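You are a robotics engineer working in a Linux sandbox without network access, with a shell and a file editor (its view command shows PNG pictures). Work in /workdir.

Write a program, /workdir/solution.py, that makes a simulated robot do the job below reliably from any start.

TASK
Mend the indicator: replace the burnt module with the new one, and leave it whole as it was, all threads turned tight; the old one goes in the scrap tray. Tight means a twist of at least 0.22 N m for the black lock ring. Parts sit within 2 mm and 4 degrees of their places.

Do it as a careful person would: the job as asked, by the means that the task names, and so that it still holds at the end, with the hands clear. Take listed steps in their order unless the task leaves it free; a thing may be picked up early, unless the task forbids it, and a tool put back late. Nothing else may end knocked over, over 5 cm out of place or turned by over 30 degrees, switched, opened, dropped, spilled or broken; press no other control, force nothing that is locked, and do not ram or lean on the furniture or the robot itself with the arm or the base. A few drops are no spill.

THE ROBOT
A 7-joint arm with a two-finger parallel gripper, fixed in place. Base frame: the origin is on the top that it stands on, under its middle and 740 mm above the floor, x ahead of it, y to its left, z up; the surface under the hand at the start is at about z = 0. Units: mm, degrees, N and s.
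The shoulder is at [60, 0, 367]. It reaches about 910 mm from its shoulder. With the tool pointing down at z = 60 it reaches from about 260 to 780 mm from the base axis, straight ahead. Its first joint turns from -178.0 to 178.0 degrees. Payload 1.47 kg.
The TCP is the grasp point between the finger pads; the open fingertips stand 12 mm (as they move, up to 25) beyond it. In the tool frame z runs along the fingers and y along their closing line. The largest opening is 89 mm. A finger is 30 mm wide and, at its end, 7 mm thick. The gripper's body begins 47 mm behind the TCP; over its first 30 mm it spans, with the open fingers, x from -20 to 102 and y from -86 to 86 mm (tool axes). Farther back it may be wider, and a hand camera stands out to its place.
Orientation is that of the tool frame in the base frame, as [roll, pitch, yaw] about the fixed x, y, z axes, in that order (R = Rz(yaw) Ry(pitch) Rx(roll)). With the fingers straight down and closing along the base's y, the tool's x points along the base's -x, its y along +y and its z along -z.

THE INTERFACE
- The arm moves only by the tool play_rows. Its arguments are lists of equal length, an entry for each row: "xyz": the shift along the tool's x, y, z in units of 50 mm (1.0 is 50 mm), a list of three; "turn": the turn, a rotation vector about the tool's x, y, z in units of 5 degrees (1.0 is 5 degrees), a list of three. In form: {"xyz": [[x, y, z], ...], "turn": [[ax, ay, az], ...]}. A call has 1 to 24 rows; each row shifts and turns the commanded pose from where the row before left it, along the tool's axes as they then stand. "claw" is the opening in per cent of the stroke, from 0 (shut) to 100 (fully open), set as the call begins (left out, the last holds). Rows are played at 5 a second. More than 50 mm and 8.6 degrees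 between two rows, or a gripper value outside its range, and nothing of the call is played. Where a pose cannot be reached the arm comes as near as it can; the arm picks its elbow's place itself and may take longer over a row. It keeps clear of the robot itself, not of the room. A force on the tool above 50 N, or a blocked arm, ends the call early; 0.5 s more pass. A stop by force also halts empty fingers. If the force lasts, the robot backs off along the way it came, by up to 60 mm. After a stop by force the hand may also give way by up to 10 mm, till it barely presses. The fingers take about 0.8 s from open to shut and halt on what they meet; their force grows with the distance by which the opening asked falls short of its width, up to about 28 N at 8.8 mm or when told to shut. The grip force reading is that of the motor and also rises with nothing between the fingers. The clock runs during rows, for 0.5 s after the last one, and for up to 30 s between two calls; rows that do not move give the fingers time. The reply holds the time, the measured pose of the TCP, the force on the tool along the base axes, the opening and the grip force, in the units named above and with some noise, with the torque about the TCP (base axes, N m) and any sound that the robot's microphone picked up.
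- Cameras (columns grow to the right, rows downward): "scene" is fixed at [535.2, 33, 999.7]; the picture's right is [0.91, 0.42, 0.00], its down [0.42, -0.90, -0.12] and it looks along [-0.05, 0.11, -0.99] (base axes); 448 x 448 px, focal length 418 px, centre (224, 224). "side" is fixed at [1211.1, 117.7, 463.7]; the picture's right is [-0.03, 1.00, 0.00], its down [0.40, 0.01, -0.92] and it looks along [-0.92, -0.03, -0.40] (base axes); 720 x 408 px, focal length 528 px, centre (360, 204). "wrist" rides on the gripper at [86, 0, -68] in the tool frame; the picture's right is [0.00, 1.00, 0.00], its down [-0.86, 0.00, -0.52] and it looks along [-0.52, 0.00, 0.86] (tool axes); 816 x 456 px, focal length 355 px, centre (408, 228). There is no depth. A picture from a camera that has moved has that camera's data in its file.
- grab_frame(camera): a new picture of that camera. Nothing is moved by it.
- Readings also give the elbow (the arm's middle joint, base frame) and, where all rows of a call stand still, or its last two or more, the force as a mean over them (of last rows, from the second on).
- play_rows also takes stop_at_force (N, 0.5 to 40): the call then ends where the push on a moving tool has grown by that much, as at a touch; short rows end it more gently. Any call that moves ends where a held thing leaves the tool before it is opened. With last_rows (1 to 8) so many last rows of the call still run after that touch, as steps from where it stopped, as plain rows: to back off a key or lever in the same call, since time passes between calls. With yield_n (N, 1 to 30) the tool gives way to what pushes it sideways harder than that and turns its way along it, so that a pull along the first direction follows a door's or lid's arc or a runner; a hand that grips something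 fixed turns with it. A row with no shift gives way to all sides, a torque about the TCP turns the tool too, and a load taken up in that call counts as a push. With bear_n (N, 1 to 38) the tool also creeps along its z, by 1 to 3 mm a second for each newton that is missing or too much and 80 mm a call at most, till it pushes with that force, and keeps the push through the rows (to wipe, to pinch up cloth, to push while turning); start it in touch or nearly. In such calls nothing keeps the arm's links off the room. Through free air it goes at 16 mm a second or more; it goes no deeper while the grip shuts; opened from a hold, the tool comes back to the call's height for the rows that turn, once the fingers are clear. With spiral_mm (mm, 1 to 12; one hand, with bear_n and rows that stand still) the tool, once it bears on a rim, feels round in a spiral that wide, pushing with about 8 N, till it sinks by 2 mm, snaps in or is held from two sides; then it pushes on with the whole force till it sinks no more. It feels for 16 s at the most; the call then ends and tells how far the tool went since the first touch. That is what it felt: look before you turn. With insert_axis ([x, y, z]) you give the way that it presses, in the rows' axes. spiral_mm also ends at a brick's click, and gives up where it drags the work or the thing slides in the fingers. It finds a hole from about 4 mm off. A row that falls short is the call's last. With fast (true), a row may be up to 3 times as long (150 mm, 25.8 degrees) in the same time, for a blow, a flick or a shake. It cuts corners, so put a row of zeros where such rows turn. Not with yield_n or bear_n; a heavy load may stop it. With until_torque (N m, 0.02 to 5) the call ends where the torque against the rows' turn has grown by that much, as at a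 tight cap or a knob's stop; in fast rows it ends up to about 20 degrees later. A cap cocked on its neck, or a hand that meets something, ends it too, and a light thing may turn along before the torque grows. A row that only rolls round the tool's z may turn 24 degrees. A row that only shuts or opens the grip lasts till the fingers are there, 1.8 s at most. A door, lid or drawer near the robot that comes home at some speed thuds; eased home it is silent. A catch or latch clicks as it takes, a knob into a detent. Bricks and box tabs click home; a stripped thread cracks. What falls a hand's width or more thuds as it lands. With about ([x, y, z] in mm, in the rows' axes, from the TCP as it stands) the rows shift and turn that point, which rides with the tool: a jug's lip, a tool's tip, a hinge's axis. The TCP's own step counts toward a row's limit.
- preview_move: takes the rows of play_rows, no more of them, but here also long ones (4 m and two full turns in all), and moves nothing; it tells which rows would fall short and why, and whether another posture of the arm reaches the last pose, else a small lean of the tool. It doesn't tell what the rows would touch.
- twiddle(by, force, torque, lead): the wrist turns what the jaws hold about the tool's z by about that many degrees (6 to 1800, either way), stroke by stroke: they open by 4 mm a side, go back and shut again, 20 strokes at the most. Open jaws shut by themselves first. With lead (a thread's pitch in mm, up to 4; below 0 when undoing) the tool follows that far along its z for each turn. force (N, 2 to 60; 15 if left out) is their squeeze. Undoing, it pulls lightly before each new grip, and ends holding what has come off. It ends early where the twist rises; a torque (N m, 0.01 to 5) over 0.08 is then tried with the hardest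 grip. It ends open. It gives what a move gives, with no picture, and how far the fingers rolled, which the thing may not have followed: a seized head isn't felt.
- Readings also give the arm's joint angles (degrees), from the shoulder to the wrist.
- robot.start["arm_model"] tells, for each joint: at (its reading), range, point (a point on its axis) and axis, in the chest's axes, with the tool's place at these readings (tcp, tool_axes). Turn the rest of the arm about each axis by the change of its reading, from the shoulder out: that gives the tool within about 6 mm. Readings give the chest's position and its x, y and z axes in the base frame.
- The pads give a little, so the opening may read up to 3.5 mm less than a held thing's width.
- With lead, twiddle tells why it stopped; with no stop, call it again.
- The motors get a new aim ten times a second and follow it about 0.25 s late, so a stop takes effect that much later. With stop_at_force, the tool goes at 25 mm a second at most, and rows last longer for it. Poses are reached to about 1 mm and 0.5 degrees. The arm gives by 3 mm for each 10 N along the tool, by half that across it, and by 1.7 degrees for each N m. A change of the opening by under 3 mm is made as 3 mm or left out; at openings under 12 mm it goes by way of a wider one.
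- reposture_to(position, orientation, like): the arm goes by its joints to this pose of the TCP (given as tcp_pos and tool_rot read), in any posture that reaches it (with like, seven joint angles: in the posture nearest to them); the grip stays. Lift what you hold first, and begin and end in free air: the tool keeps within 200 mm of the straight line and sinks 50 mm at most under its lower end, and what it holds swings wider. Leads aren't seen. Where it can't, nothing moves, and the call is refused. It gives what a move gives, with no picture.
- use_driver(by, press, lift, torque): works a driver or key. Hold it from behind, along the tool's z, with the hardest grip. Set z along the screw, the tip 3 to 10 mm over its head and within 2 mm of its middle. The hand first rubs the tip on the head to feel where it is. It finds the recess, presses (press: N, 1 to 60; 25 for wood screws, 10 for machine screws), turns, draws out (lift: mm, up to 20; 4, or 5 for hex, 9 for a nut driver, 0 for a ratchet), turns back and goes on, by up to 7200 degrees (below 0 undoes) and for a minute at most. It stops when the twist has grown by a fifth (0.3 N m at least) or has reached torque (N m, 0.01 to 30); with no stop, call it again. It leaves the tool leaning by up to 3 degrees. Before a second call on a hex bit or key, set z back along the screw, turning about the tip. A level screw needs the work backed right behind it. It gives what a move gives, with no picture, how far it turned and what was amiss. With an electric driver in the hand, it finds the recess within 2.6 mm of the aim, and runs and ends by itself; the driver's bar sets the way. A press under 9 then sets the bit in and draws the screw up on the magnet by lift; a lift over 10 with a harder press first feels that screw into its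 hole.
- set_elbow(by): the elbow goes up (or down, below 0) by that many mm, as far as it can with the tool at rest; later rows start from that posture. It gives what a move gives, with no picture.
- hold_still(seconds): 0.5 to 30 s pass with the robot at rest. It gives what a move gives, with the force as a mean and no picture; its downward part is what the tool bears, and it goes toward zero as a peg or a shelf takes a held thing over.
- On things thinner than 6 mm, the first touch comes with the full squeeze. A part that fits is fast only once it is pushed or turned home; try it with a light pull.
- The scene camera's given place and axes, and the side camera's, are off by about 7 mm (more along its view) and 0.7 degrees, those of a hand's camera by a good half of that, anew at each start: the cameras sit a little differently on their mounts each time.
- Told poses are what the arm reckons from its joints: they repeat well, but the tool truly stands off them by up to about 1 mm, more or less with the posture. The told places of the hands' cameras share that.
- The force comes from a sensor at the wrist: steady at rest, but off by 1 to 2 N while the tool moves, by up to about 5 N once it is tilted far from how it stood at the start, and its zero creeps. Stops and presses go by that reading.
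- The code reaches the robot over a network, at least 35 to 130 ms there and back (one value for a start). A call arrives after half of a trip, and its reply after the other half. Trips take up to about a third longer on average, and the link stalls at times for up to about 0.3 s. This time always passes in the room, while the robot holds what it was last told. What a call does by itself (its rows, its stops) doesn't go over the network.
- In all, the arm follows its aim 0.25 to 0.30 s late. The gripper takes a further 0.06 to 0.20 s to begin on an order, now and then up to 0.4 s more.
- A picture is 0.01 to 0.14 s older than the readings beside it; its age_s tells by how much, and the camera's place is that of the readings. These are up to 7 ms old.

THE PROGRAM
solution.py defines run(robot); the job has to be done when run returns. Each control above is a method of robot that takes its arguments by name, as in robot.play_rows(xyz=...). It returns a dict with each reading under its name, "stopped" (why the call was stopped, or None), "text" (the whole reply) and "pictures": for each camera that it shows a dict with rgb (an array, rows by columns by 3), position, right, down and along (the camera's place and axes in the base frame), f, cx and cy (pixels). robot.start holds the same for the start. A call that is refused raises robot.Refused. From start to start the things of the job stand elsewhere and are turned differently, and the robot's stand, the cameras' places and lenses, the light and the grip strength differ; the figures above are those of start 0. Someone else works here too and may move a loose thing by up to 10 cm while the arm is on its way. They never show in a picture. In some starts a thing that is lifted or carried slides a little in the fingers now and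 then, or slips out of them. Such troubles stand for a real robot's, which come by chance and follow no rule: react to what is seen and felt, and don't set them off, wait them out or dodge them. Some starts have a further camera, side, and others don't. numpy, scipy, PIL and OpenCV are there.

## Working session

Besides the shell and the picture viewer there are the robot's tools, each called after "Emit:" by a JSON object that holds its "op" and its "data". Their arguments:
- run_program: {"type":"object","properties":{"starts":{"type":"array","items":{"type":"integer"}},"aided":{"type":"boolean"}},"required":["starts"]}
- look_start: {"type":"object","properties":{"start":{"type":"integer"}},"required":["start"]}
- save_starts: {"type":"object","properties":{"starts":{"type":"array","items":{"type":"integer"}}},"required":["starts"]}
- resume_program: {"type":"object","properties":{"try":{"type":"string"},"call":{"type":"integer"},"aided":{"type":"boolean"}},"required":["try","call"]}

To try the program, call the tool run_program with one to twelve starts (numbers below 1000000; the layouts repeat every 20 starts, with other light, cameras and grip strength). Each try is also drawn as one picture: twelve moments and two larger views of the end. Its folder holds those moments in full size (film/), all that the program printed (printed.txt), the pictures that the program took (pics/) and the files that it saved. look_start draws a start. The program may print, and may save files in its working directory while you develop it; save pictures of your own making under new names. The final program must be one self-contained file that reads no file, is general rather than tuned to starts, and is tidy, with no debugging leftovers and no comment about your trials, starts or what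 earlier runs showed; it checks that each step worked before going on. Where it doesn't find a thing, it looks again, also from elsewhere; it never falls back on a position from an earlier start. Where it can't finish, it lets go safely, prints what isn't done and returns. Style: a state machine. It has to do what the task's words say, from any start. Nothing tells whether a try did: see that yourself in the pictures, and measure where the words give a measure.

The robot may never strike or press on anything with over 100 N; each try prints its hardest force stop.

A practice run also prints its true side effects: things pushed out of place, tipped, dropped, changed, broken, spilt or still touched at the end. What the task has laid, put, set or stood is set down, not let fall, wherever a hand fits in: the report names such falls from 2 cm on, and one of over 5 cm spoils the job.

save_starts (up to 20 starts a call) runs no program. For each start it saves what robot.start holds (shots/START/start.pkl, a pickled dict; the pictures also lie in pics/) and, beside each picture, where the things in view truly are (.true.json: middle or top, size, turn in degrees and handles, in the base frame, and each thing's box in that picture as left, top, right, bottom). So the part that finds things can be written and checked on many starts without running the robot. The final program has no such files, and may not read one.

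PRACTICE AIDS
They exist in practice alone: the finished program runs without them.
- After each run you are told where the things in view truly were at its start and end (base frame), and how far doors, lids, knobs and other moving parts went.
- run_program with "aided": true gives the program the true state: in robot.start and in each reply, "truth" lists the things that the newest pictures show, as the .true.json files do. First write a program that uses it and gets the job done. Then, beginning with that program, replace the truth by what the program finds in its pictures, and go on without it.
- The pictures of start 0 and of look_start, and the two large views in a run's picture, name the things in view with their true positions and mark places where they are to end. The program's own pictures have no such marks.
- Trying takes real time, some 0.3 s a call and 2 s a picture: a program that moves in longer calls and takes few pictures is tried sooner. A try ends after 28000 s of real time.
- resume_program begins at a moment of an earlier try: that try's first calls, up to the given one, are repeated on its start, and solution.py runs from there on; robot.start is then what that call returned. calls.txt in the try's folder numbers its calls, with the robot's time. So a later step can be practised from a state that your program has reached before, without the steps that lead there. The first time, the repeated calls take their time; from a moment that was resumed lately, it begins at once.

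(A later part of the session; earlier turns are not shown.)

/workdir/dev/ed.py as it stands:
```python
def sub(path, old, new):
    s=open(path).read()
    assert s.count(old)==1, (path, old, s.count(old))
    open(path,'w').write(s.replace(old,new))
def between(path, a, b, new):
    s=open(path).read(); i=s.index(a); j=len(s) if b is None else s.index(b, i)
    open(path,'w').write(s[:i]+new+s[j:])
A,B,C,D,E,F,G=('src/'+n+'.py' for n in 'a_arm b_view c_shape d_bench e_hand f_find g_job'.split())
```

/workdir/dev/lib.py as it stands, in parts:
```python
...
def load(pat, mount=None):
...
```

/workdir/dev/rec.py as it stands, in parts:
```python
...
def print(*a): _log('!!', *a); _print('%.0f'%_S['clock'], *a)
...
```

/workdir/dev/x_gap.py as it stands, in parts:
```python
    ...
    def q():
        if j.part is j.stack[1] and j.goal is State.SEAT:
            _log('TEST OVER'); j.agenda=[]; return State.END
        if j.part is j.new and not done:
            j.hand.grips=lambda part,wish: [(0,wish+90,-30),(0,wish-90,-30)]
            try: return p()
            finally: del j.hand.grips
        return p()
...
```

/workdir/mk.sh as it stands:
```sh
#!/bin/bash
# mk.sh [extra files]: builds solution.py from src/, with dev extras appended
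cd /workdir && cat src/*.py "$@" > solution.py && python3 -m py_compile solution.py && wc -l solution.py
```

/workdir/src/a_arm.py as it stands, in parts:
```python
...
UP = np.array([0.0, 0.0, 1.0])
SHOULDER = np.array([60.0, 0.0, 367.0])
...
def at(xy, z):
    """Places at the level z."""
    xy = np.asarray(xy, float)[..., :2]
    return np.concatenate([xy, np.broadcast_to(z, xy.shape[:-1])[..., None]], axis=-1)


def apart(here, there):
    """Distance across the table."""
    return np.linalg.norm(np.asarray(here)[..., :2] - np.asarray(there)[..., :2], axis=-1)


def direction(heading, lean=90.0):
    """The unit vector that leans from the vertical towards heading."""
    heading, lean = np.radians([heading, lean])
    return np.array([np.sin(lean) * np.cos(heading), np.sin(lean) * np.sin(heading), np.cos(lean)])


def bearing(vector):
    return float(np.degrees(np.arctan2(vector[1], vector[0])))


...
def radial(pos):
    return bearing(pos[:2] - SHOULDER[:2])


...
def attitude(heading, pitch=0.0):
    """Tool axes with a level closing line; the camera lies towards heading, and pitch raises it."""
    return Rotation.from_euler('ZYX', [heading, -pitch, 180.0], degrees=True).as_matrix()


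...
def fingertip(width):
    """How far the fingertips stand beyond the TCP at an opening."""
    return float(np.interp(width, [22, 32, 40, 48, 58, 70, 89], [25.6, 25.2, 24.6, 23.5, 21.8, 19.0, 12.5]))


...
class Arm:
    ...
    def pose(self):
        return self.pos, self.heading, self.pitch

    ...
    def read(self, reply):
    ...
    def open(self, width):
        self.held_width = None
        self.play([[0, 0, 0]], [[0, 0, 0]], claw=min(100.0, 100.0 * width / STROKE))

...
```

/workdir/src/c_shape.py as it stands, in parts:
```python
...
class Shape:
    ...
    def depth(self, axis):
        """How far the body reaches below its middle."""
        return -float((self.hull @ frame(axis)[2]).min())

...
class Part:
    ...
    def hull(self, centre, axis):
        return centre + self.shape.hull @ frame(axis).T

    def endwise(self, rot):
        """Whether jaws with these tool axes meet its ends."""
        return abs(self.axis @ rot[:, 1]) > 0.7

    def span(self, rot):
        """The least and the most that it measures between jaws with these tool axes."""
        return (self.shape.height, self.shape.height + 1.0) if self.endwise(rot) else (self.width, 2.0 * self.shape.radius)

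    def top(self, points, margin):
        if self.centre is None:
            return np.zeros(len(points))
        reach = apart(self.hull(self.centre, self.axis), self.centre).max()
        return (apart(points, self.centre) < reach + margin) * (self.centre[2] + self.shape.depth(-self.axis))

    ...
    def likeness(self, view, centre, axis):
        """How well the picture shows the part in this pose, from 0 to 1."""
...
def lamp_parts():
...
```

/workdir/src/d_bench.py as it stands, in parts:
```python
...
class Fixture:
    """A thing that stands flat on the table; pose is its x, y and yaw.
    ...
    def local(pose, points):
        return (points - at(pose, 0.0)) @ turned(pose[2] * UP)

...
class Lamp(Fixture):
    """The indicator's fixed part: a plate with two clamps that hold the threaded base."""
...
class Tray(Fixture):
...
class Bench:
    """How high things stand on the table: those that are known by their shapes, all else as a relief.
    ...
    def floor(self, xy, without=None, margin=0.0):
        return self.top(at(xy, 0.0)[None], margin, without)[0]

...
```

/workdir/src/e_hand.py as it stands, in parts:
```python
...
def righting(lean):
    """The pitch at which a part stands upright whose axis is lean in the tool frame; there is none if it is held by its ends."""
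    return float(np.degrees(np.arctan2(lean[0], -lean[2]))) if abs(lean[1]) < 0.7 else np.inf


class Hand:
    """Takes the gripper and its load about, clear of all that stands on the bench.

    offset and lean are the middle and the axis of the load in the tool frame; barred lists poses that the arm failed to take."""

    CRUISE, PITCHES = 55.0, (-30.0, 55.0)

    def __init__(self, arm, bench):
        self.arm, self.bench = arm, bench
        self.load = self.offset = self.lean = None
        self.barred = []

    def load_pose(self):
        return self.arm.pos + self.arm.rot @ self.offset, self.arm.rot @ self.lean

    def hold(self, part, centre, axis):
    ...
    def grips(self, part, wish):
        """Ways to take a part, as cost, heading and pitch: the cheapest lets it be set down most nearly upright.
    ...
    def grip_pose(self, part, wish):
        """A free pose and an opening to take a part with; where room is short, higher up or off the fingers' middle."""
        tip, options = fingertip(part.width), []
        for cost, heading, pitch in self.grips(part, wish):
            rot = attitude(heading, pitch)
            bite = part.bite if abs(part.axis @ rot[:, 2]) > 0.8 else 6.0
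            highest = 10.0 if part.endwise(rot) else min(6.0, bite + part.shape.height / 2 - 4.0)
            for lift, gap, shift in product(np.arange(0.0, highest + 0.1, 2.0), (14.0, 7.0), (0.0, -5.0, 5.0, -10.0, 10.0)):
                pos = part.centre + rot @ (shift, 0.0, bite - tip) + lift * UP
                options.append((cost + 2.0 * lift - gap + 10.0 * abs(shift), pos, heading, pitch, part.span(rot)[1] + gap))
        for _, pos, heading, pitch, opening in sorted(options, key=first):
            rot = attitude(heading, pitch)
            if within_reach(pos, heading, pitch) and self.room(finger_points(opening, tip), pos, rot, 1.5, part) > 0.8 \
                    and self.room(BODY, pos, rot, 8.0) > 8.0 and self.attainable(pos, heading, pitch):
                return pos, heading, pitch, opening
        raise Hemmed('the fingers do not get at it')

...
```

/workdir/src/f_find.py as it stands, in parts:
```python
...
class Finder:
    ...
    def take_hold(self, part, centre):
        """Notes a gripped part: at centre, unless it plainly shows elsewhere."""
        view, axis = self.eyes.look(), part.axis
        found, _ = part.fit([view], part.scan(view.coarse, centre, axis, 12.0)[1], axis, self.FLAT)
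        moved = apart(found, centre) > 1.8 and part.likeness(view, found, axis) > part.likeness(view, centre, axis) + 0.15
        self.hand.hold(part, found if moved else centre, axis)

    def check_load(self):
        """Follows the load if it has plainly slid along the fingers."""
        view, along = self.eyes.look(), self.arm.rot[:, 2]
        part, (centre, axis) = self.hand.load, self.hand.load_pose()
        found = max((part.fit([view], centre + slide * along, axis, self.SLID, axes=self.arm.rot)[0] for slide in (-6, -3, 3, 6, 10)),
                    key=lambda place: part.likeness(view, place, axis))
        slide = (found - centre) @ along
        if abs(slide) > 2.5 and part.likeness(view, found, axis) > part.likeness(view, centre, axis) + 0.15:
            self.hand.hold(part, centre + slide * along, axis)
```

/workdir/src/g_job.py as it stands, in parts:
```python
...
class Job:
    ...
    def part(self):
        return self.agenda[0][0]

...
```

```bash
cd /workdir && cat > dev/layouts.py <<'E'
import glob,pickle,json
L={}
for d in sorted(glob.glob('runs/0[2-4]*_start*')):
    k=int(d.split('start')[1])%20
    if k in L: continue
    T={}
    for f in sorted(glob.glob(d+'/shot_00*.pkl')):
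        for n,t in (pickle.load(open(f,'rb')).get('truth') or {}).items(): T.setdefault(n,t)
    if all(n in T for n in ('scrap tray','spares tray','leaflet','amber dome')):
        L[k]={n:(*T[n]['centre'][:2],T[n]['yaw'],T[n].get('size')) for n in ('scrap tray','spares tray','leaflet','amber dome')}
json.dump(L,open('dev/layouts.json','w'))
for k in sorted(L): print(k,L[k])
E
python3 dev/layouts.py
```

```text
0 {'scrap tray': (230.0, -20.0, 180.0, [110.0, 100.0, 20.0]), 'spares tray': (682.0, 67.0, -154.0, [110.0, 100.0, 20.0]), 'leaflet': (405.0, -258.0, 172.0, [420.0, 193.0, 265.0]), 'amber dome': (450.0, 70.0, 180.0, [49.0, 49.0, 43.0])}
1 {'scrap tray': (620.0, -280.0, 0.0, [110.0, 100.0, 20.0]), 'spares tray': (191.0, -401.0, 5.0, [110.0, 100.0, 20.0]), 'leaflet': (402.0, -104.0, 1.0, [420.0, 193.0, 265.0]), 'amber dome': (400.0, -370.0, 0.0, [49.0, 49.0, 43.0])}
2 {'scrap tray': (230.0, -120.0, 180.0, [110.0, 100.0, 20.0]), 'spares tray': (678.0, -21.0, -158.0, [110.0, 100.0, 20.0]), 'leaflet': (327.0, -358.0, -175.0, [420.0, 193.0, 265.0]), 'amber dome': (450.0, -30.0, 180.0, [49.0, 49.0, 43.0])}
3 {'scrap tray': (330.0, -20.0, 180.0, [110.0, 100.0, 20.0]), 'spares tray': (732.0, 13.0, -179.0, [110.0, 100.0, 20.0]), 'leaflet': (441.0, -255.0, -175.0, [420.0, 193.0, 265.0]), 'amber dome': (550.0, 70.0, 180.0, [49.0, 49.0, 43.0])}
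4 {'scrap tray': (280.0, -70.0, -180.0, [110.0, 100.0, 20.0]), 'spares tray': (657.0, -25.0, -156.0, [110.0, 100.0, 20.0]), 'leaflet': (405.0, -247.0, 179.0, [420.0, 193.0, 265.0]), 'amber dome': (500.0, 20.0, -180.0, [49.0, 49.0, 43.0])}
5 {'scrap tray': (330.0, -20.0, 180.0, [110.0, 100.0, 20.0]), 'spares tray': (782.0, 29.0, 167.0, [110.0, 100.0, 20.0]), 'leaflet': (534.0, -216.0, 173.0, [420.0, 193.0, 265.0]), 'amber dome': (550.0, 70.0, 180.0, [49.0, 49.0, 43.0])}
6 {'scrap tray': (330.0, 30.0, -180.0, [110.0, 100.0, 20.0]), 'spares tray': (732.0, 0.0, 162.0, [110.0, 100.0, 20.0]), 'leaflet': (483.0, -216.0, 175.0, [420.0, 193.0, 265.0]), 'amber dome': (550.0, 120.0, -180.0, [49.0, 49.0, 43.0])}
7 {'scrap tray': (280.0, 30.0, 180.0, [110.0, 100.0, 20.0]), 'spares tray': (692.0, 61.0, -172.0, [110.0, 100.0, 20.0]), 'leaflet': (487.0, -167.0, -174.0, [420.0, 193.0, 265.0]), 'amber dome': (500.0, 120.0, 180.0, [49.0, 49.0, 43.0])}
8 {'scrap tray': (230.0, -20.0, 180.0, [110.0, 100.0, 20.0]), 'spares tray': (594.0, 9.0, 150.0, [110.0, 100.0, 20.0]), 'leaflet': (475.0, -248.0, -172.0, [420.0, 193.0, 265.0]), 'amber dome': (450.0, 70.0, 180.0, [49.0, 49.0, 43.0])}
9 {'scrap tray': (370.0, 230.0, -90.0, [110.0, 100.0, 20.0]), 'spares tray': (323.0, 640.0, -112.0, [110.0, 100.0, 20.0]), 'leaflet': (558.0, 441.0, -90.0, [420.0, 193.0, 265.0]), 'amber dome': (280.0, 450.0, -90.0, [49.0, 49.0, 43.0])}
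10 {'scrap tray': (280.0, -70.0, 180.0, [110.0, 100.0, 20.0]), 'spares tray': (652.0, -40.0, 169.0, [110.0, 100.0, 20.0]), 'leaflet': (579.0, -278.0, 178.0, [420.0, 193.0, 265.0]), 'amber dome': (500.0, 20.0, 180.0, [49.0, 49.0, 43.0])}
11 {'scrap tray': (230.0, -120.0, 180.0, [110.0, 100.0, 20.0]), 'spares tray': (626.0, -100.0, 155.0, [110.0, 100.0, 20.0]), 'leaflet': (475.0, -316.0, -176.0, [420.0, 193.0, 265.0]), 'amber dome': (450.0, -30.0, 180.0, [49.0, 49.0, 43.0])}
12 {'scrap tray': (735.0, -212.0, -45.0, [110.0, 100.0, 20.0]), 'spares tray': (471.0, 158.0, -61.0, [110.0, 100.0, 20.0]), 'leaflet': (789.0, 1.0, -37.0, [420.0, 193.0, 265.0]), 'amber dome': (516.0, -120.0, -45.0, [49.0, 49.0, 43.0])}
13 {'scrap tray': (280.0, -320.0, 180.0, [110.0, 100.0, 20.0]), 'spares tray': (669.0, -339.0, 178.0, [110.0, 100.0, 20.0]), 'leaflet': (551.0, -551.0, -175.0, [420.0, 193.0, 265.0]), 'amber dome': (500.0, -230.0, 180.0, [49.0, 49.0, 43.0])}
14 {'scrap tray': (230.0, -170.0, 180.0, [110.0, 100.0, 20.0]), 'spares tray': (643.0, -61.0, -158.0, [110.0, 100.0, 20.0]), 'leaflet': (558.0, -364.0, -172.0, [420.0, 193.0, 265.0]), 'amber dome': (450.0, -80.0, 180.0, [49.0, 49.0, 43.0])}
15 {'scrap tray': (670.0, 370.0, 0.0, [110.0, 100.0, 20.0]), 'spares tray': (232.0, 411.0, -2.0, [110.0, 100.0, 20.0]), 'leaflet': (499.0, 606.0, -4.0, [420.0, 193.0, 265.0]), 'amber dome': (450.0, 280.0, 0.0, [49.0, 49.0, 43.0])}
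16 {'scrap tray': (330.0, -70.0, 180.0, [110.0, 100.0, 20.0]), 'spares tray': (758.0, -45.0, -162.0, [110.0, 100.0, 20.0]), 'leaflet': (484.0, -268.0, -176.0, [420.0, 193.0, 265.0]), 'amber dome': (550.0, 20.0, 180.0, [49.0, 49.0, 43.0])}
17 {'scrap tray': (180.0, -70.0, 180.0, [110.0, 100.0, 20.0]), 'spares tray': (547.0, -84.0, -178.0, [110.0, 100.0, 20.0]), 'leaflet': (333.0, -274.0, -177.0, [420.0, 193.0, 265.0]), 'amber dome': (400.0, 20.0, 180.0, [49.0, 49.0, 43.0])}
18 {'scrap tray': (280.0, -20.0, -180.0, [110.0, 100.0, 20.0]), 'spares tray': (712.0, -26.0, -152.0, [110.0, 100.0, 20.0]), 'leaflet': (511.0, -275.0, -178.0, [420.0, 193.0, 265.0]), 'amber dome': (500.0, 70.0, -180.0, [49.0, 49.0, 43.0])}
19 {'scrap tray': (130.0, -170.0, 180.0, [110.0, 100.0, 20.0]), 'spares tray': (503.0, -206.0, -172.0, [110.0, 100.0, 20.0]), 'leaflet': (238.0, -423.0, -177.0, [420.0, 193.0, 265.0]), 'amber dome': (350.0, -80.0, 180.0, [49.0, 49.0, 43.0])}
```

```bash
cd /workdir && cat > dev/t_reach.py <<'E'
exec(open('/workdir/dev/lib.py').read())
import collections
L=json.load(open('/workdir/dev/layouts.json'))
def bench(k):
    l=L[str(k)]; parts=lamp_parts(); lamp=Lamp(parts[4]); lamp.pose=np.array(l['amber dome'][:3])
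    trays=(Tray('scrap tray','red'),Tray('spares tray','yellow'))
    for t in trays: t.pose=np.array(l[t.name][:3])
    b=Bench(lamp,trays,parts); q=Fixture.local(np.array(l['leaflet'][:3]),at(b.grid,0.0))
    s=np.sign(Fixture.local(np.array(l['leaflet'][:3]),at(lamp.pose,0))[1]); d=101-s*q[...,1]
    b.relief=np.where((abs(q[...,0])<215)&(abs(q[...,1])<101),np.clip(np.ceil(d*2.7/20)*20,20,280),0.0); b.padded=ndimage.maximum_filter(b.relief,3)
    return b
def rests(b,p,xy,ax):
    fl=b.floor(xy,p); c=at(xy,fl+p.shape.depth(ax)); h=p.hull(c,ax)
    return c if fl<13 and (b.top(h,0.0,p)-h[:,2]).max()<0.3 else None
def sample(b,p,ax,rng):
    while True:
        a,z=(b.lamp.pose,b.trays[1].pose) if p is b.parts[0] else (b.lamp.pose,b.trays[0].pose) if p is b.parts[1] else (b.lamp.pose,at(b.lamp.pose,0)+130*direction(b.lamp.pose[2]-90+rng.uniform(-50,50)))
        xy=at(a,0)+rng.uniform()*(at(z,0)-at(a,0))+at(rng.normal(0,25,2),0); c=rests(b,p,xy,ax)
        if c is None: continue
        if rng.uniform()<.5:
            way=direction(bearing(ax)+rng.choice([-90,90])) if abs(ax[2])<.5 else direction(rng.uniform(0,360))
            for _ in range(100 if abs(ax[2])<.5 else 20):
                n=rests(b,p,c+way,ax)
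                if n is None: break
                c=n
        return c
if __name__=='__main__':
    seed=int(sys.argv[1]); rng=np.random.default_rng(seed); R=collections.defaultdict(list); F=[]; t0=time.time()
    for k in range(seed%2,20,2):
        b=bench(k); hand=Hand(None,b)
        for i,p in enumerate(b.parts):
            for name in ('up','down','lie'):
                if name=='lie' and p.name=='lock ring': continue
                for n in range(6 if i<2 else 2):
                    ax={'up':UP,'down':-UP,'lie':direction(rng.uniform(0,360))}[name]
                    p.centre=None; c=sample(b,p,ax,rng); p.centre,p.axis=c,ax
                    try: g=hand.grip_pose(p,radial(c)); ok=True
                    except Hemmed: ok=False; F.append((k,p.name,name,b.lamp.local(b.lamp.pose,c).round(),round(bearing(ax)-b.lamp.pose[2])%180, round(apart(c,SHOULDER))))
                    R[p.name,name].append(ok); p.centre=None
    for key,v in R.items(): print(key,len(v)-sum(v),'of',len(v))
    for f in F: print(*f)
    print(time.time()-t0)
E
(timeout 560 python3 dev/t_reach.py 0 > /tmp/r0.txt 2>&1 &); timeout 560 python3 dev/t_reach.py 1 > /tmp/r1.txt 2>&1; sleep 20; cat /tmp/r0.txt /tmp/r1.txt
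```

```text
Traceback (most recent call last):
  File "/workdir/dev/t_reach.py", line 37, in <module>
    try: g=hand.grip_pose(p,radial(c)); ok=True
           ~~~~~~~~~~~~~~^^^^^^^^^^^^^
  File "/workdir/src/e_hand.py", line 141, in grip_pose
    and self.room(BODY, pos, rot, 8.0) > 8.0 and self.attainable(pos, heading, pitch):
                                                 ~~~~~~~~~~~~~~~^^^^^^^^^^^^^^^^^^^^^
  File "/workdir/src/e_hand.py", line 65, in attainable
    and within_reach(self.above(pos, heading, pitch), heading, pitch)
                     ~~~~~~~~~~^^^^^^^^^^^^^^^^^^^^^
  File "/workdir/src/e_hand.py", line 60, in above
    return at(pos, max(pos[2], self.safe_level([(pos + 4.0 * direction(way), heading, pitch) for way in (45, 135, 225, 315)])))
                               ~~~~~~~~~~~~~~~^^^^^^^^^^^^^^^^^^^^^^^^^^^^^^^^^^^^^^^^^^^^^^^^^^^^^^^^^^^^^^^^^^^^^^^^^^^^^^^
  File "/workdir/src/e_hand.py", line 52, in safe_level
    points, level = np.vstack([BODY, self.outline()]), 0.0
                                     ~~~~~~~~~~~~^^
  File "/workdir/src/e_hand.py", line 42, in outline
    fingers = finger_points(self.arm.width)
                            ^^^^^^^^^^^^^^
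AttributeError: 'NoneType' object has no attribute 'width'
Traceback (most recent call last):
  File "/workdir/dev/t_reach.py", line 37, in <module>
    try: g=hand.grip_pose(p,radial(c)); ok=True
           ~~~~~~~~~~~~~~^^^^^^^^^^^^^
  File "/workdir/src/e_hand.py", line 141, in grip_pose
    and self.room(BODY, pos, rot, 8.0) > 8.0 and self.attainable(pos, heading, pitch):
                                                 ~~~~~~~~~~~~~~~^^^^^^^^^^^^^^^^^^^^^
  File "/workdir/src/e_hand.py", line 65, in attainable
    and within_reach(self.above(pos, heading, pitch), heading, pitch)
                     ~~~~~~~~~~^^^^^^^^^^^^^^^^^^^^^
  File "/workdir/src/e_hand.py", line 60, in above
    return at(pos, max(pos[2], self.safe_level([(pos + 4.0 * direction(way), heading, pitch) for way in (45, 135, 225, 315)])))
                               ~~~~~~~~~~~~~~~^^^^^^^^^^^^^^^^^^^^^^^^^^^^^^^^^^^^^^^^^^^^^^^^^^^^^^^^^^^^^^^^^^^^^^^^^^^^^^^
  File "/workdir/src/e_hand.py", line 52, in safe_level
    points, level = np.vstack([BODY, self.outline()]), 0.0
                                     ~~~~~~~~~~~~^^
  File "/workdir/src/e_hand.py", line 42, in outline
    fingers = finger_points(self.arm.width)
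                            ^^^^^^^^^^^^^^
AttributeError: 'NoneType' object has no attribute 'width'
```

```bash
cd /workdir && sed -i 's/hand=Hand(None,b)/hand=Hand(type("A",(),dict(width=89.0)),b)/' dev/t_reach.py
(timeout 560 python3 dev/t_reach.py 0 > /tmp/r0.txt 2>&1 &); timeout 560 python3 dev/t_reach.py 1 > /tmp/r1.txt 2>&1; sleep 15; cat /tmp/r0.txt /tmp/r1.txt
```

```text
('new module', 'up') 4 of 60
('new module', 'down') 1 of 60
('new module', 'lie') 7 of 60
('burnt module', 'up') 1 of 60
('burnt module', 'down') 1 of 60
('burnt module', 'lie') 7 of 60
('reflector', 'up') 0 of 20
('reflector', 'down') 0 of 20
('reflector', 'lie') 0 of 20
('diffuser', 'up') 0 of 20
('diffuser', 'down') 0 of 20
('diffuser', 'lie') 0 of 20
('dome', 'up') 0 of 20
('dome', 'down') 0 of 20
('dome', 'lie') 0 of 20
('lock ring', 'up') 0 of 20
('lock ring', 'down') 0 of 20
0 new module lie [-34.  21.  23.] 93 427
0 burnt module down [188.  59.  11.] 0 203
0 burnt module lie [152.  99.  11.] 137 240
2 new module up [-185.  -19.   11.] 0 575
2 new module lie [-187.   -4.   15.] 62 578
4 new module lie [-133.   18.   15.] 73 573
4 burnt module lie [31. 23. 23.] 113 409
4 burnt module lie [151.  52.  11.] 120 290
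4 burnt module lie [27. 24. 23.] 132 413
6 burnt module lie [148.  76.  11.] 39 345
8 new module up [-38.  25.  19.] 0 430
8 new module up [-186.   57.   11.] 0 576
8 new module down [-82.  23.   7.] 0 474
8 new module lie [42. 24. 23.] 49 351
8 burnt module up [38. 24. 19.] 0 355
10 burnt module lie [246. 124.  15.] 137 220
12 new module up [-197.  226.    7.] 45 509
14 burnt module lie [ 37. -25.  23.] 79 358
16 new module lie [-215.   27.   15.] 177 705
18 new module lie [-26. -29.  23.] 122 476
18 new module lie [-51. -23.  23.] 55 499
71.88430905342102
('new module', 'up') 1 of 60
('new module', 'down') 0 of 60
('new module', 'lie') 6 of 60
('burnt module', 'up') 1 of 60
('burnt module', 'down') 3 of 60
('burnt module', 'lie') 5 of 60
('reflector', 'up') 0 of 20
('reflector', 'down') 0 of 20
('reflector', 'lie') 0 of 20
('diffuser', 'up') 0 of 20
('diffuser', 'down') 0 of 20
('diffuser', 'lie') 0 of 20
('dome', 'up') 0 of 20
('dome', 'down') 0 of 20
('dome', 'lie') 0 of 20
('lock ring', 'up') 0 of 20
('lock ring', 'down') 0 of 20
1 burnt module down [148. 117.   7.] 0 549
3 new module up [-36.  22.  19.] 0 528
3 new module lie [-114.   35.   11.] 129 605
3 new module lie [-34.  22.  23.] 68 526
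5 burnt module down [183.  66.  11.] 0 307
5 burnt module lie [181.  75.  15.] 39 309
7 burnt module up [184.  61.  11.] 0 263
11 new module lie [-131.   75.   15.] 107 531
11 new module lie [-110.   51.   11.] 117 507
17 new module lie [ -2. 172.  11.] 138 374
17 burnt module down [251. 104.  11.] 0 122
17 burnt module lie [-32.  22.  23.] 116 372
19 new module lie [-184.   87.   15.] 82 503
19 burnt module lie [188.  96.  15.] 133 203
19 burnt module lie [181.  57.  15.] 110 175
19 burnt module lie [259.  71.  15.] 71 154
66.83019089698792
```

```bash
cd /workdir && cp src/e_hand.py /tmp/e_hand.bak && python3 - <<'E'
exec(open('dev/ed.py').read())
sub(E,"""            for lift, gap, shift in product(np.arange(0.0, highest + 0.1, 2.0), (14.0, 7.0), (0.0, -5.0, 5.0, -10.0, 10.0)):
""","""            widest = 10.0 if abs(part.axis[2]) > 0.2 else 20.0 if part.endwise(rot) else 15.0
            for lift, gap, shift in product(np.arange(0.0, highest + 0.1, 2.0), (14.0, 7.0, 4.0), np.arange(-widest, widest + 0.1, 5.0)):
""")
E
(timeout 560 python3 dev/t_reach.py 0 > /tmp/r0.txt 2>&1 &); timeout 560 python3 dev/t_reach.py 1 > /tmp/r1.txt 2>&1; sleep 15; grep -h module /tmp/r0.txt /tmp/r1.txt
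```

```text
('new module', 'up') 2 of 60
('new module', 'down') 1 of 60
('new module', 'lie') 1 of 60
('burnt module', 'up') 0 of 60
('burnt module', 'down') 1 of 60
('burnt module', 'lie') 0 of 60
0 burnt module down [188.  59.  11.] 0 203
2 new module up [-185.  -19.   11.] 0 575
8 new module down [-82.  23.   7.] 0 474
12 new module up [-197.  226.    7.] 45 509
16 new module lie [-215.   27.   15.] 177 705
('new module', 'up') 1 of 60
('new module', 'down') 0 of 60
('new module', 'lie') 1 of 60
('burnt module', 'up') 1 of 60
('burnt module', 'down') 2 of 60
('burnt module', 'lie') 1 of 60
1 burnt module down [148. 117.   7.] 0 549
3 new module up [-36.  22.  19.] 0 528
7 burnt module up [184.  61.  11.] 0 263
17 new module lie [ -2. 172.  11.] 138 374
17 burnt module down [251. 104.  11.] 0 122
19 burnt module lie [259.  71.  15.] 71 154
```

```bash
cd /workdir && python3 - <<'E'
exec(open('dev/ed.py').read())
between(E,"""        tip, options = fingertip(part.width), []
""","""        for _, pos, heading, pitch, opening in sorted(options""","""        tip, options = fingertip(part.width), []
        for cost, heading, pitch in self.grips(part, wish):
            rot = attitude(heading, pitch)
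            bite = part.bite if abs(part.axis @ rot[:, 2]) > 0.8 else 6.0
            highest = 10.0 if part.endwise(rot) else min(6.0, bite + part.shape.height / 2 - 4.0)
            widest = 20.0 if part.endwise(rot) else 15.0 if abs(part.axis[2]) < 0.2 else 10.0
            for lift, shift, gap in product(np.arange(0.0, highest + 0.1, 2.0), np.arange(-widest, widest + 0.1, 5.0), self.GAPS):
                pos = part.centre + rot @ (shift, 0.0, bite - tip) + lift * UP
                options.append((cost + 2.0 * lift + 10.0 * abs(shift) + self.GAPS[gap], pos, heading, pitch, part.span(rot)[1] + gap))
""")
sub(E,"""barred lists poses that the arm failed to take.\"\"\"

    CRUISE, PITCHES = 55.0, (-30.0, 55.0)
""","""barred lists poses that the arm failed to take.
    GAPS tells by how much the jaws may open wider than a part, and what each gap costs.\"\"\"

    CRUISE, PITCHES, GAPS = 55.0, (-30.0, 55.0), {14.0: 0.0, 7.0: 7.0, 4.0: 120.0}
""")
sub(F,"""unless it plainly shows elsewhere.\"\"\"""","""unless it plainly shows elsewhere between the jaws.\"\"\"""")
sub(F,"""        moved = apart(found, centre) > 1.8 and part.likeness(view, found, axis) > part.likeness(view, centre, axis) + 0.15
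""","""        moved = apart(found, centre) > 1.8 and abs((found - centre) @ self.arm.rot[:, 1]) < 3.0 \\
            and part.likeness(view, found, axis) > part.likeness(view, centre, axis) + 0.15
""")
sub(F,"""        \"\"\"Follows the load if it has plainly slid along the fingers.\"\"\"
""","""        \"\"\"Follows the load if it has plainly slid along the fingers. They hide one that is held by its ends.\"\"\"
        if np.isinf(righting(self.hand.lean)):
            return
""")
E
./mk.sh dev/rec.py dev/x_gap.py; sed -n 118,146p src/e_hand.py
```

```text
1702 solution.py
        flat = abs(part.axis[2]) > np.cos(np.radians(6.0))
        for heading in wish + np.arange(-180.0, 180.0, 15.0) if flat else bearing(part.axis) + np.array([0.0, 180.0]):
            square = righting(part.axis @ attitude(heading))
            for pitch in (*range(-30, 51, 10), *([] if flat or not -30.0 < square < 50.0 else [square])):
                needed = righting(part.axis @ attitude(heading, pitch))
                possible = np.clip(needed, *self.PITCHES)
                yield abs(wrap(heading - wish)) / 8.0 + abs(pitch) + 1.2 * abs(possible) + 3.0 * abs(needed - possible), heading, pitch
        if abs(part.axis[2]) < 0.2:
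            for side, pitch in product((-90.0, 90.0), range(-30, 51, 10)):
                yield 1000.0 + abs(pitch), bearing(part.axis) + side, pitch

    def grip_pose(self, part, wish):
        """A free pose and an opening to take a part with; where room is short, higher up or off the fingers' middle."""
        tip, options = fingertip(part.width), []
        for cost, heading, pitch in self.grips(part, wish):
            rot = attitude(heading, pitch)
            bite = part.bite if abs(part.axis @ rot[:, 2]) > 0.8 else 6.0
            highest = 10.0 if part.endwise(rot) else min(6.0, bite + part.shape.height / 2 - 4.0)
            widest = 20.0 if part.endwise(rot) else 15.0 if abs(part.axis[2]) < 0.2 else 10.0
            for lift, shift, gap in product(np.arange(0.0, highest + 0.1, 2.0), np.arange(-widest, widest + 0.1, 5.0), self.GAPS):
                pos = part.centre + rot @ (shift, 0.0, bite - tip) + lift * UP
                options.append((cost + 2.0 * lift + 10.0 * abs(shift) + self.GAPS[gap], pos, heading, pitch, part.span(rot)[1] + gap))
        for _, pos, heading, pitch, opening in sorted(options, key=first):
            rot = attitude(heading, pitch)
            if within_reach(pos, heading, pitch) and self.room(finger_points(opening, tip), pos, rot, 1.5, part) > 0.8 \
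                    and self.room(BODY, pos, rot, 8.0) > 8.0 and self.attainable(pos, heading, pitch):
                return pos, heading, pitch, opening
        raise Hemmed('the fingers do not get at it')
```

Emit:
{"op": "run_program", "data": {"starts": [310,210,208,204,217,211], "aided": true}}

```text
start 310: the program ran to its end; ended at 554 s after 331 calls; force stops 0; side effects: none; picture: runs/043_start310/film.png
truly, at the start (base frame, mm): new module middle [652.0, -40.0, 11.0], turned 169.0 degrees; amber dome middle [500.0, 20.0, 65.0], turned 180.0 degrees; black lock ring middle [500.0, 20.0, 43.0], turned 180.0 degrees; scrap top [280.0, -70.0, 4.0], turned 180.0 degrees; spares tray middle [652.0, -40.0, 10.0], turned 169.0 degrees
truly, at the end (base frame, mm): new module middle [500.0, 20.0, 51.0], turned 104.0 degrees; reflector cup middle [500.0, -79.0, 12.0], turned -173.0 degrees; white diffuser middle [401.0, 210.0, 8.0], turned 164.0 degrees; amber dome middle [619.0, 140.0, 21.0], turned 162.0 degrees; black lock ring middle [501.0, 151.0, 8.0], turned -4.0 degrees; burnt module middle [280.0, -71.0, 11.0], turned 129.0 degrees; scrap top [280.0, -70.0, 4.0], turned 180.0 degrees; spares tray middle [660.0, -42.0, 10.0], turned 169.0 degrees; leaflet middle [579.0, -280.0, 133.0], turned 178.0 degrees; scrap tray middle [280.0, -70.0, 10.0], turned 180.0 degrees
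368 seat: provoked
445 the new module has to be taken again
509 the new module has to be taken again
554 not done: the lock ring is not seen to be home and tight

start 210: the program ran to its end; ended at 569 s after 336 calls; force stops 0; side effects: none; picture: runs/043_start210/film.png
truly, at the start (base frame, mm): new module middle [652.0, -40.0, 11.0], turned 169.0 degrees; amber dome middle [500.0, 20.0, 65.0], turned 180.0 degrees; black lock ring middle [500.0, 20.0, 43.0], turned 180.0 degrees; scrap top [280.0, -70.0, 4.0], turned 180.0 degrees; leaflet middle [579.0, -278.0, 133.0], turned 178.0 degrees; scrap tray middle [280.0, -70.0, 10.0], turned 180.0 degrees; spares tray middle [652.0, -40.0, 10.0], turned 169.0 degrees
truly, at the end (base frame, mm): new module middle [500.0, 20.0, 51.0], turned 104.0 degrees; reflector cup middle [500.0, -79.0, 12.0], turned -166.0 degrees; white diffuser middle [401.0, 220.0, 8.0], turned 165.0 degrees; amber dome middle [588.0, 184.0, 21.0], turned 165.0 degrees; black lock ring middle [500.0, 150.0, 8.0], turned -3.0 degrees; burnt module middle [301.0, -73.0, 11.0], turned -170.0 degrees; scrap top [280.0, -70.0, 4.0], turned 180.0 degrees; spares tray middle [654.0, -41.0, 10.0], turned 169.0 degrees; leaflet middle [579.0, -278.0, 133.0], turned 178.0 degrees; scrap tray middle [280.0, -70.0, 10.0], turned 180.0 degrees
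372 seat: provoked
459 the new module has to be taken again
520 the new module has to be taken again
569 not done: the lock ring is not seen to be home and tight

start 208: the program ran to its end; ended at 523 s after 276 calls; force stops 0; side effects: none; picture: runs/043_start208/film.png
truly, at the start (base frame, mm): new module middle [594.0, 9.0, 11.0], turned 150.0 degrees; amber dome middle [450.0, 70.0, 65.0], turned 180.0 degrees; black lock ring middle [450.0, 70.0, 43.0], turned 180.0 degrees; scrap top [230.0, -20.0, 4.0], turned 180.0 degrees; spares tray middle [594.0, 9.0, 10.0], turned 150.0 degrees; leaflet middle [475.0, -248.0, 133.0], turned -172.0 degrees; scrap tray middle [230.0, -20.0, 10.0], turned 180.0 degrees
truly, at the end (base frame, mm): new module middle [532.0, 50.0, 7.0], turned 126.0 degrees; reflector cup middle [360.0, 280.0, 12.0], turned -147.0 degrees; white diffuser middle [480.0, -40.0, 8.0], turned -167.0 degrees; amber dome middle [571.0, 190.0, 21.0], turned 162.0 degrees; black lock ring middle [452.0, 200.0, 8.0], turned -2.0 degrees; burnt module middle [254.0, -19.0, 11.0], turned 163.0 degrees; scrap top [230.0, -20.0, 4.0], turned 180.0 degrees; spares tray middle [595.0, 8.0, 10.0], turned 150.0 degrees; scrap tray middle [230.0, -20.0, 10.0], turned 180.0 degrees; leaflet middle [475.0, -248.0, 133.0], turned -172.0 degrees
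367 seat: provoked
388 pick: the fingers do not get at it
404 pick: the fingers do not get at it
419 pick: the fingers do not get at it
435 pick: the fingers do not get at it
450 pick: the fingers do not get at it
466 pick: the fingers do not get at it
482 pick: the fingers do not get at it
497 pick: the fingers do not get at it
513 pick: the fingers do not get at it
523 not done: seat the new module
523 not done: seat the reflector
523 not done: seat the diffuser
523 not done: seat the dome
523 not done: seat the lock ring
523 not done: the lock ring is not seen to be home and tight

start 204: the program ran to its end; ended at 446 s after 269 calls; force stops 0; side effects: none; picture: runs/043_start204/film.png
truly, at the start (base frame, mm): new module middle [657.0, -25.0, 11.0], turned -156.0 degrees; amber dome middle [500.0, 20.0, 65.0], turned 180.0 degrees; black lock ring middle [500.0, 20.0, 43.0], turned 180.0 degrees; scrap top [280.0, -70.0, 4.0], turned 180.0 degrees; leaflet middle [405.0, -247.0, 133.0], turned 179.0 degrees; scrap tray middle [280.0, -70.0, 10.0], turned 180.0 degrees; spares tray middle [657.0, -25.0, 10.0], turned -156.0 degrees
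truly, at the end (base frame, mm): new module middle [657.0, -25.0, 11.0], turned -156.0 degrees; reflector cup middle [571.0, 250.0, 12.0], turned 167.0 degrees; white diffuser middle [400.0, 219.0, 8.0], turned 167.0 degrees; amber dome middle [620.0, 139.0, 21.0], turned 162.0 degrees; black lock ring middle [499.0, 150.0, 8.0], turned -3.0 degrees; burnt module middle [279.0, -72.0, 11.0], turned -142.0 degrees; scrap top [280.0, -70.0, 4.0], turned 180.0 degrees; spares tray middle [657.0, -25.0, 10.0], turned -156.0 degrees; leaflet middle [405.0, -247.0, 133.0], turned 179.0 degrees; scrap tray middle [280.0, -70.0, 10.0], turned 180.0 degrees
326 pick: the fingers do not get at it
341 pick: the fingers do not get at it
356 pick: the fingers do not get at it
369 pick: the fingers do not get at it
384 pick: the fingers do not get at it
398 pick: the fingers do not get at it
413 pick: the fingers do not get at it
428 pick: the fingers do not get at it
442 pick: the fingers do not get at it
446 not done: seat the new module
446 not done: seat the reflector
446 not done: seat the diffuser
446 not done: seat the dome
446 not done: seat the lock ring
446 not done: the lock ring is not seen to be home and tight

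start 217: the program ran to its end; ended at 407 s after 278 calls; force stops 0; side effects: none; picture: runs/043_start217/film.png
truly, at the start (base frame, mm): new module middle [547.0, -84.0, 11.0], turned -178.0 degrees; amber dome middle [400.0, 20.0, 65.0], turned 180.0 degrees; black lock ring middle [400.0, 20.0, 43.0], turned 180.0 degrees; scrap top [180.0, -70.0, 4.0], turned 180.0 degrees; spares tray middle [547.0, -84.0, 10.0], turned -178.0 degrees; leaflet middle [333.0, -274.0, 133.0], turned -177.0 degrees; scrap tray middle [180.0, -70.0, 10.0], turned 180.0 degrees
truly, at the end (base frame, mm): new module middle [547.0, -84.0, 11.0], turned -178.0 degrees; reflector cup middle [372.0, 250.0, 12.0], turned 164.0 degrees; white diffuser middle [540.0, 148.0, 8.0], turned -165.0 degrees; amber dome middle [560.0, 50.0, 21.0], turned -178.0 degrees; black lock ring middle [431.0, 150.0, 8.0], turned 0.0 degrees; burnt module middle [203.0, -71.0, 11.0], turned 169.0 degrees; scrap top [180.0, -70.0, 4.0], turned 180.0 degrees; spares tray middle [547.0, -84.0, 10.0], turned -178.0 degrees; leaflet middle [333.0, -274.0, 133.0], turned -177.0 degrees; scrap tray middle [180.0, -70.0, 10.0], turned 180.0 degrees
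259 scrap: it slipped out of the fingers
325 pick: the fingers do not get at it
334 pick: the fingers do not get at it
344 pick: the fingers do not get at it
355 pick: the fingers do not get at it
364 pick: the fingers do not get at it
374 pick: the fingers do not get at it
384 pick: the fingers do not get at it
393 pick: the fingers do not get at it
404 pick: the fingers do not get at it
407 not done: seat the new module
407 not done: seat the reflector
407 not done: seat the diffuser
407 not done: seat the dome
407 not done: seat the lock ring
407 not done: the lock ring is not seen to be home and tight

start 211: the program ran to its end; ended at 468 s after 275 calls; force stops 0; side effects: none; picture: runs/043_start211/film.png
truly, at the start (base frame, mm): new module middle [626.0, -100.0, 11.0], turned 155.0 degrees; amber dome middle [450.0, -30.0, 65.0], turned 180.0 degrees; black lock ring middle [450.0, -30.0, 43.0], turned 180.0 degrees; scrap top [230.0, -120.0, 4.0], turned 180.0 degrees
truly, at the end (base frame, mm): new module middle [626.0, -100.0, 11.0], turned 155.0 degrees; reflector cup middle [649.0, 30.0, 12.0], turned 165.0 degrees; white diffuser middle [510.0, 200.0, 8.0], turned 165.0 degrees; amber dome middle [570.0, 90.0, 21.0], turned 164.0 degrees; black lock ring middle [450.0, 100.0, 8.0], turned -1.0 degrees; burnt module middle [230.0, -121.0, 11.0], turned 180.0 degrees; scrap top [230.0, -120.0, 4.0], turned 180.0 degrees; spares tray middle [626.0, -100.0, 10.0], turned 155.0 degrees; leaflet middle [475.0, -316.0, 133.0], turned -176.0 degrees; scrap tray middle [230.0, -120.0, 10.0], turned 180.0 degrees
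328 pick: the fingers do not get at it
344 pick: the fingers do not get at it
362 pick: the fingers do not get at it
379 pick: the fingers do not get at it
396 pick: the fingers do not get at it
413 pick: the fingers do not get at it
430 pick: the fingers do not get at it
447 pick: the fingers do not get at it
464 pick: the fingers do not get at it
468 not done: seat the new module
468 not done: seat the reflector
468 not done: seat the diffuser
468 not done: seat the dome
468 not done: seat the lock ring
468 not done: the lock ring is not seen to be home and tight
```

```bash
cd /workdir && python3 - <<'E'
import glob,pickle
last=None
for f in sorted(glob.glob('runs/043_start310/shot_*')):
    t=pickle.load(open(f,'rb'))['truth']
    now=tuple((t.get(n) or {}).get('centre') and tuple(t[n]['centre']) for n in ('leaflet','spares tray'))
    if now!=last: print(f[-30:],now)
    last=now
E
sed -n '/PICK newmodule/,$p' runs/043_start310/log.txt | sed 's/np.float64//g; s/array//' | cut -c1-170 | head -32
```

```text
0/shot_001_survey_lockring.pkl (None, (652.0, -40.0, 10.0))
0/shot_002_survey_lockring.pkl ((579.0, -278.0, 133.0), (652.0, -40.0, 10.0))
310/shot_017_park_diffuser.pkl (None, (652.0, -40.0, 10.0))
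10/shot_019_pick_reflector.pkl ((579.0, -278.0, 133.0), (652.0, -40.0, 10.0))
/shot_030_locate_newmodule.pkl ((579.0, -280.0, 133.0), (660.0, -42.0, 10.0))
/shot_033_locate_newmodule.pkl (None, (660.0, -42.0, 10.0))
10/shot_040_seat_newmodule.pkl ((579.0, -280.0, 133.0), (660.0, -42.0, 10.0))
 319.7 PICK newmodule q [-20.  46.  18.  96. -20.  41.  13.]
 319.7   grip new module (([652.11, -36.84,  37.3 ]), 86.08810307120038, -30, (36.2)) 
 328.9   feel -45.4 False [652.2 -36.5  39.5] p -30.0 [0.7, 0.5, 0.1] 
 335.4   hold new module [652.14 -40.49  11.  ] d [ 0.  0. -0.] tcp [652.4 -37.2  37.3] h 86.3 p -30.0 w 21.7 #29 T ([652.0, -40.0, 11.0], 'tilt', 0, 'yaw', 169.0)
 335.4 GAP 33.06274762385374
 364.3   feel -222.1 False [579.9 -37.5  38.3] p 55.3 [-0.5, -1.2, 0.5] foot 25.9
 367.5 DROP new module from [586.31 -12.36  32.86] -> ([582.0, -16.0, 11.0], 'tilt', 90, 'yaw', 169.0)
 367.5 !! seat: provoked
 367.5 LOCATE newmodule q [ -37.   53.   16.  103.   54.   54. -146.]
 389.9   study new module like 0.19/0.69 n45 raw [581.72 -16.11  11.27] tilt 91.1 -> [581.72 -16.11  11.27] #31 T ([582.0, -16.0, 11.0], 'tilt', 90, 'yaw', 169.0)
 389.9 PICK newmodule q [-21.  37.  19. 114. -22.  32.  15.]
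 389.9   grip new module (([581.72, -16.11,  38.87]), -12.083407679696506, 0, (29.0)) ends
 399.8   feel -40.6 False [582.1 -15.4  39.8] p -0.0 [0.3, 0.1, 0.1] 
 404.0   hold new module [581.77 -15.87  11.27] d [ 0.  0. -0.] tcp [581.7 -15.8  39.6] h -12.5 p -0.0 w 14.1 #32 T ([582.0, -16.0, 11.0], 'tilt', 89, 'yaw', 168.0)
 404.0 SEAT newmodule q [-17.  41.  15. 114. -21.  28.  25.]
 404.0 PARK newmodule q [-17.  41.  15. 114. -21.  28.  25.]
 409.0   load [579.49 260.44 216.27] moved [0. 0. 0.] lean inf>inf w 14.1 #32 T ([582.0, -16.0, 11.0], 'tilt', 89, 'yaw', 168.0)
 420.9   feel -198.0 False [580.2 259.5  44.5] p 0.2 [0.2, 0.2, 0.0] foot 9.2
 423.2   feel -24.0 True [580.4 259.9  39.5] p 0.2 [-0.2, 0.2, 0.4] foot 4.2
 425.8 LOCATE newmodule q [  4.  46.  26. 100. -28.  41.  17.]
 445.4   study new module like 0.25/0.67 n45 raw [580.78 259.06  10.99] tilt 87.2 -> [580.78 259.06  10.99] #34 T ([581.0, 260.0, 11.0], 'tilt', 90, 'yaw', -153.0)
 445.4 !! the new module has to be taken again
 445.4 PICK newmodule q [  6.  45.  23. 100. -25.  40.  30.]
 445.4   grip new module (([585.95, 247.58,  32.01]), (114.2434669081433), 40, (36.2)) 
 456.8   feel -50.2 False [586.5 247.5  33.8] p 40.2 [0.0, -0.7, -1.1] 
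 464.3   hold new module [581.14 259.23  10.99] d [ 0.  0. -0.] tcp [586.2 247.8  31.9] h 114.5 p 40.2 w 22.0 #35 T ([581.0, 260.0, 11.0], 'tilt', 90, 'yaw', -153.0)
 464.3 SEAT newmodule q [-33.  84.  61.  88. -35.  52. -90.]
 464.3 PARK newmodule q [-33.  84.  61.  88. -35.  52. -90.]
 474.7   unfold [-28.  24.  29. 134. -26.  27.  19.] -> [  2. -14.   0. 129.   0.  65.   0.]
 479.2   load [510.19 270.5  106.08] moved [0. 0. 0.] lean -47.0>-47.0 w 22.0 #36 T ([510.0, 271.0, 106.0], 'tilt', 20, 'yaw', 98.0)
 484.8   feel -88.3 False [525.2 270.2  36.7] p -29.7 [1.1, 0.1, -0.7] foot 10.8
 487.6   feel -24.0 True [525.2 270.3  29.1] p -29.8 [0.9, -0.1, -0.2] foot 3.2
```

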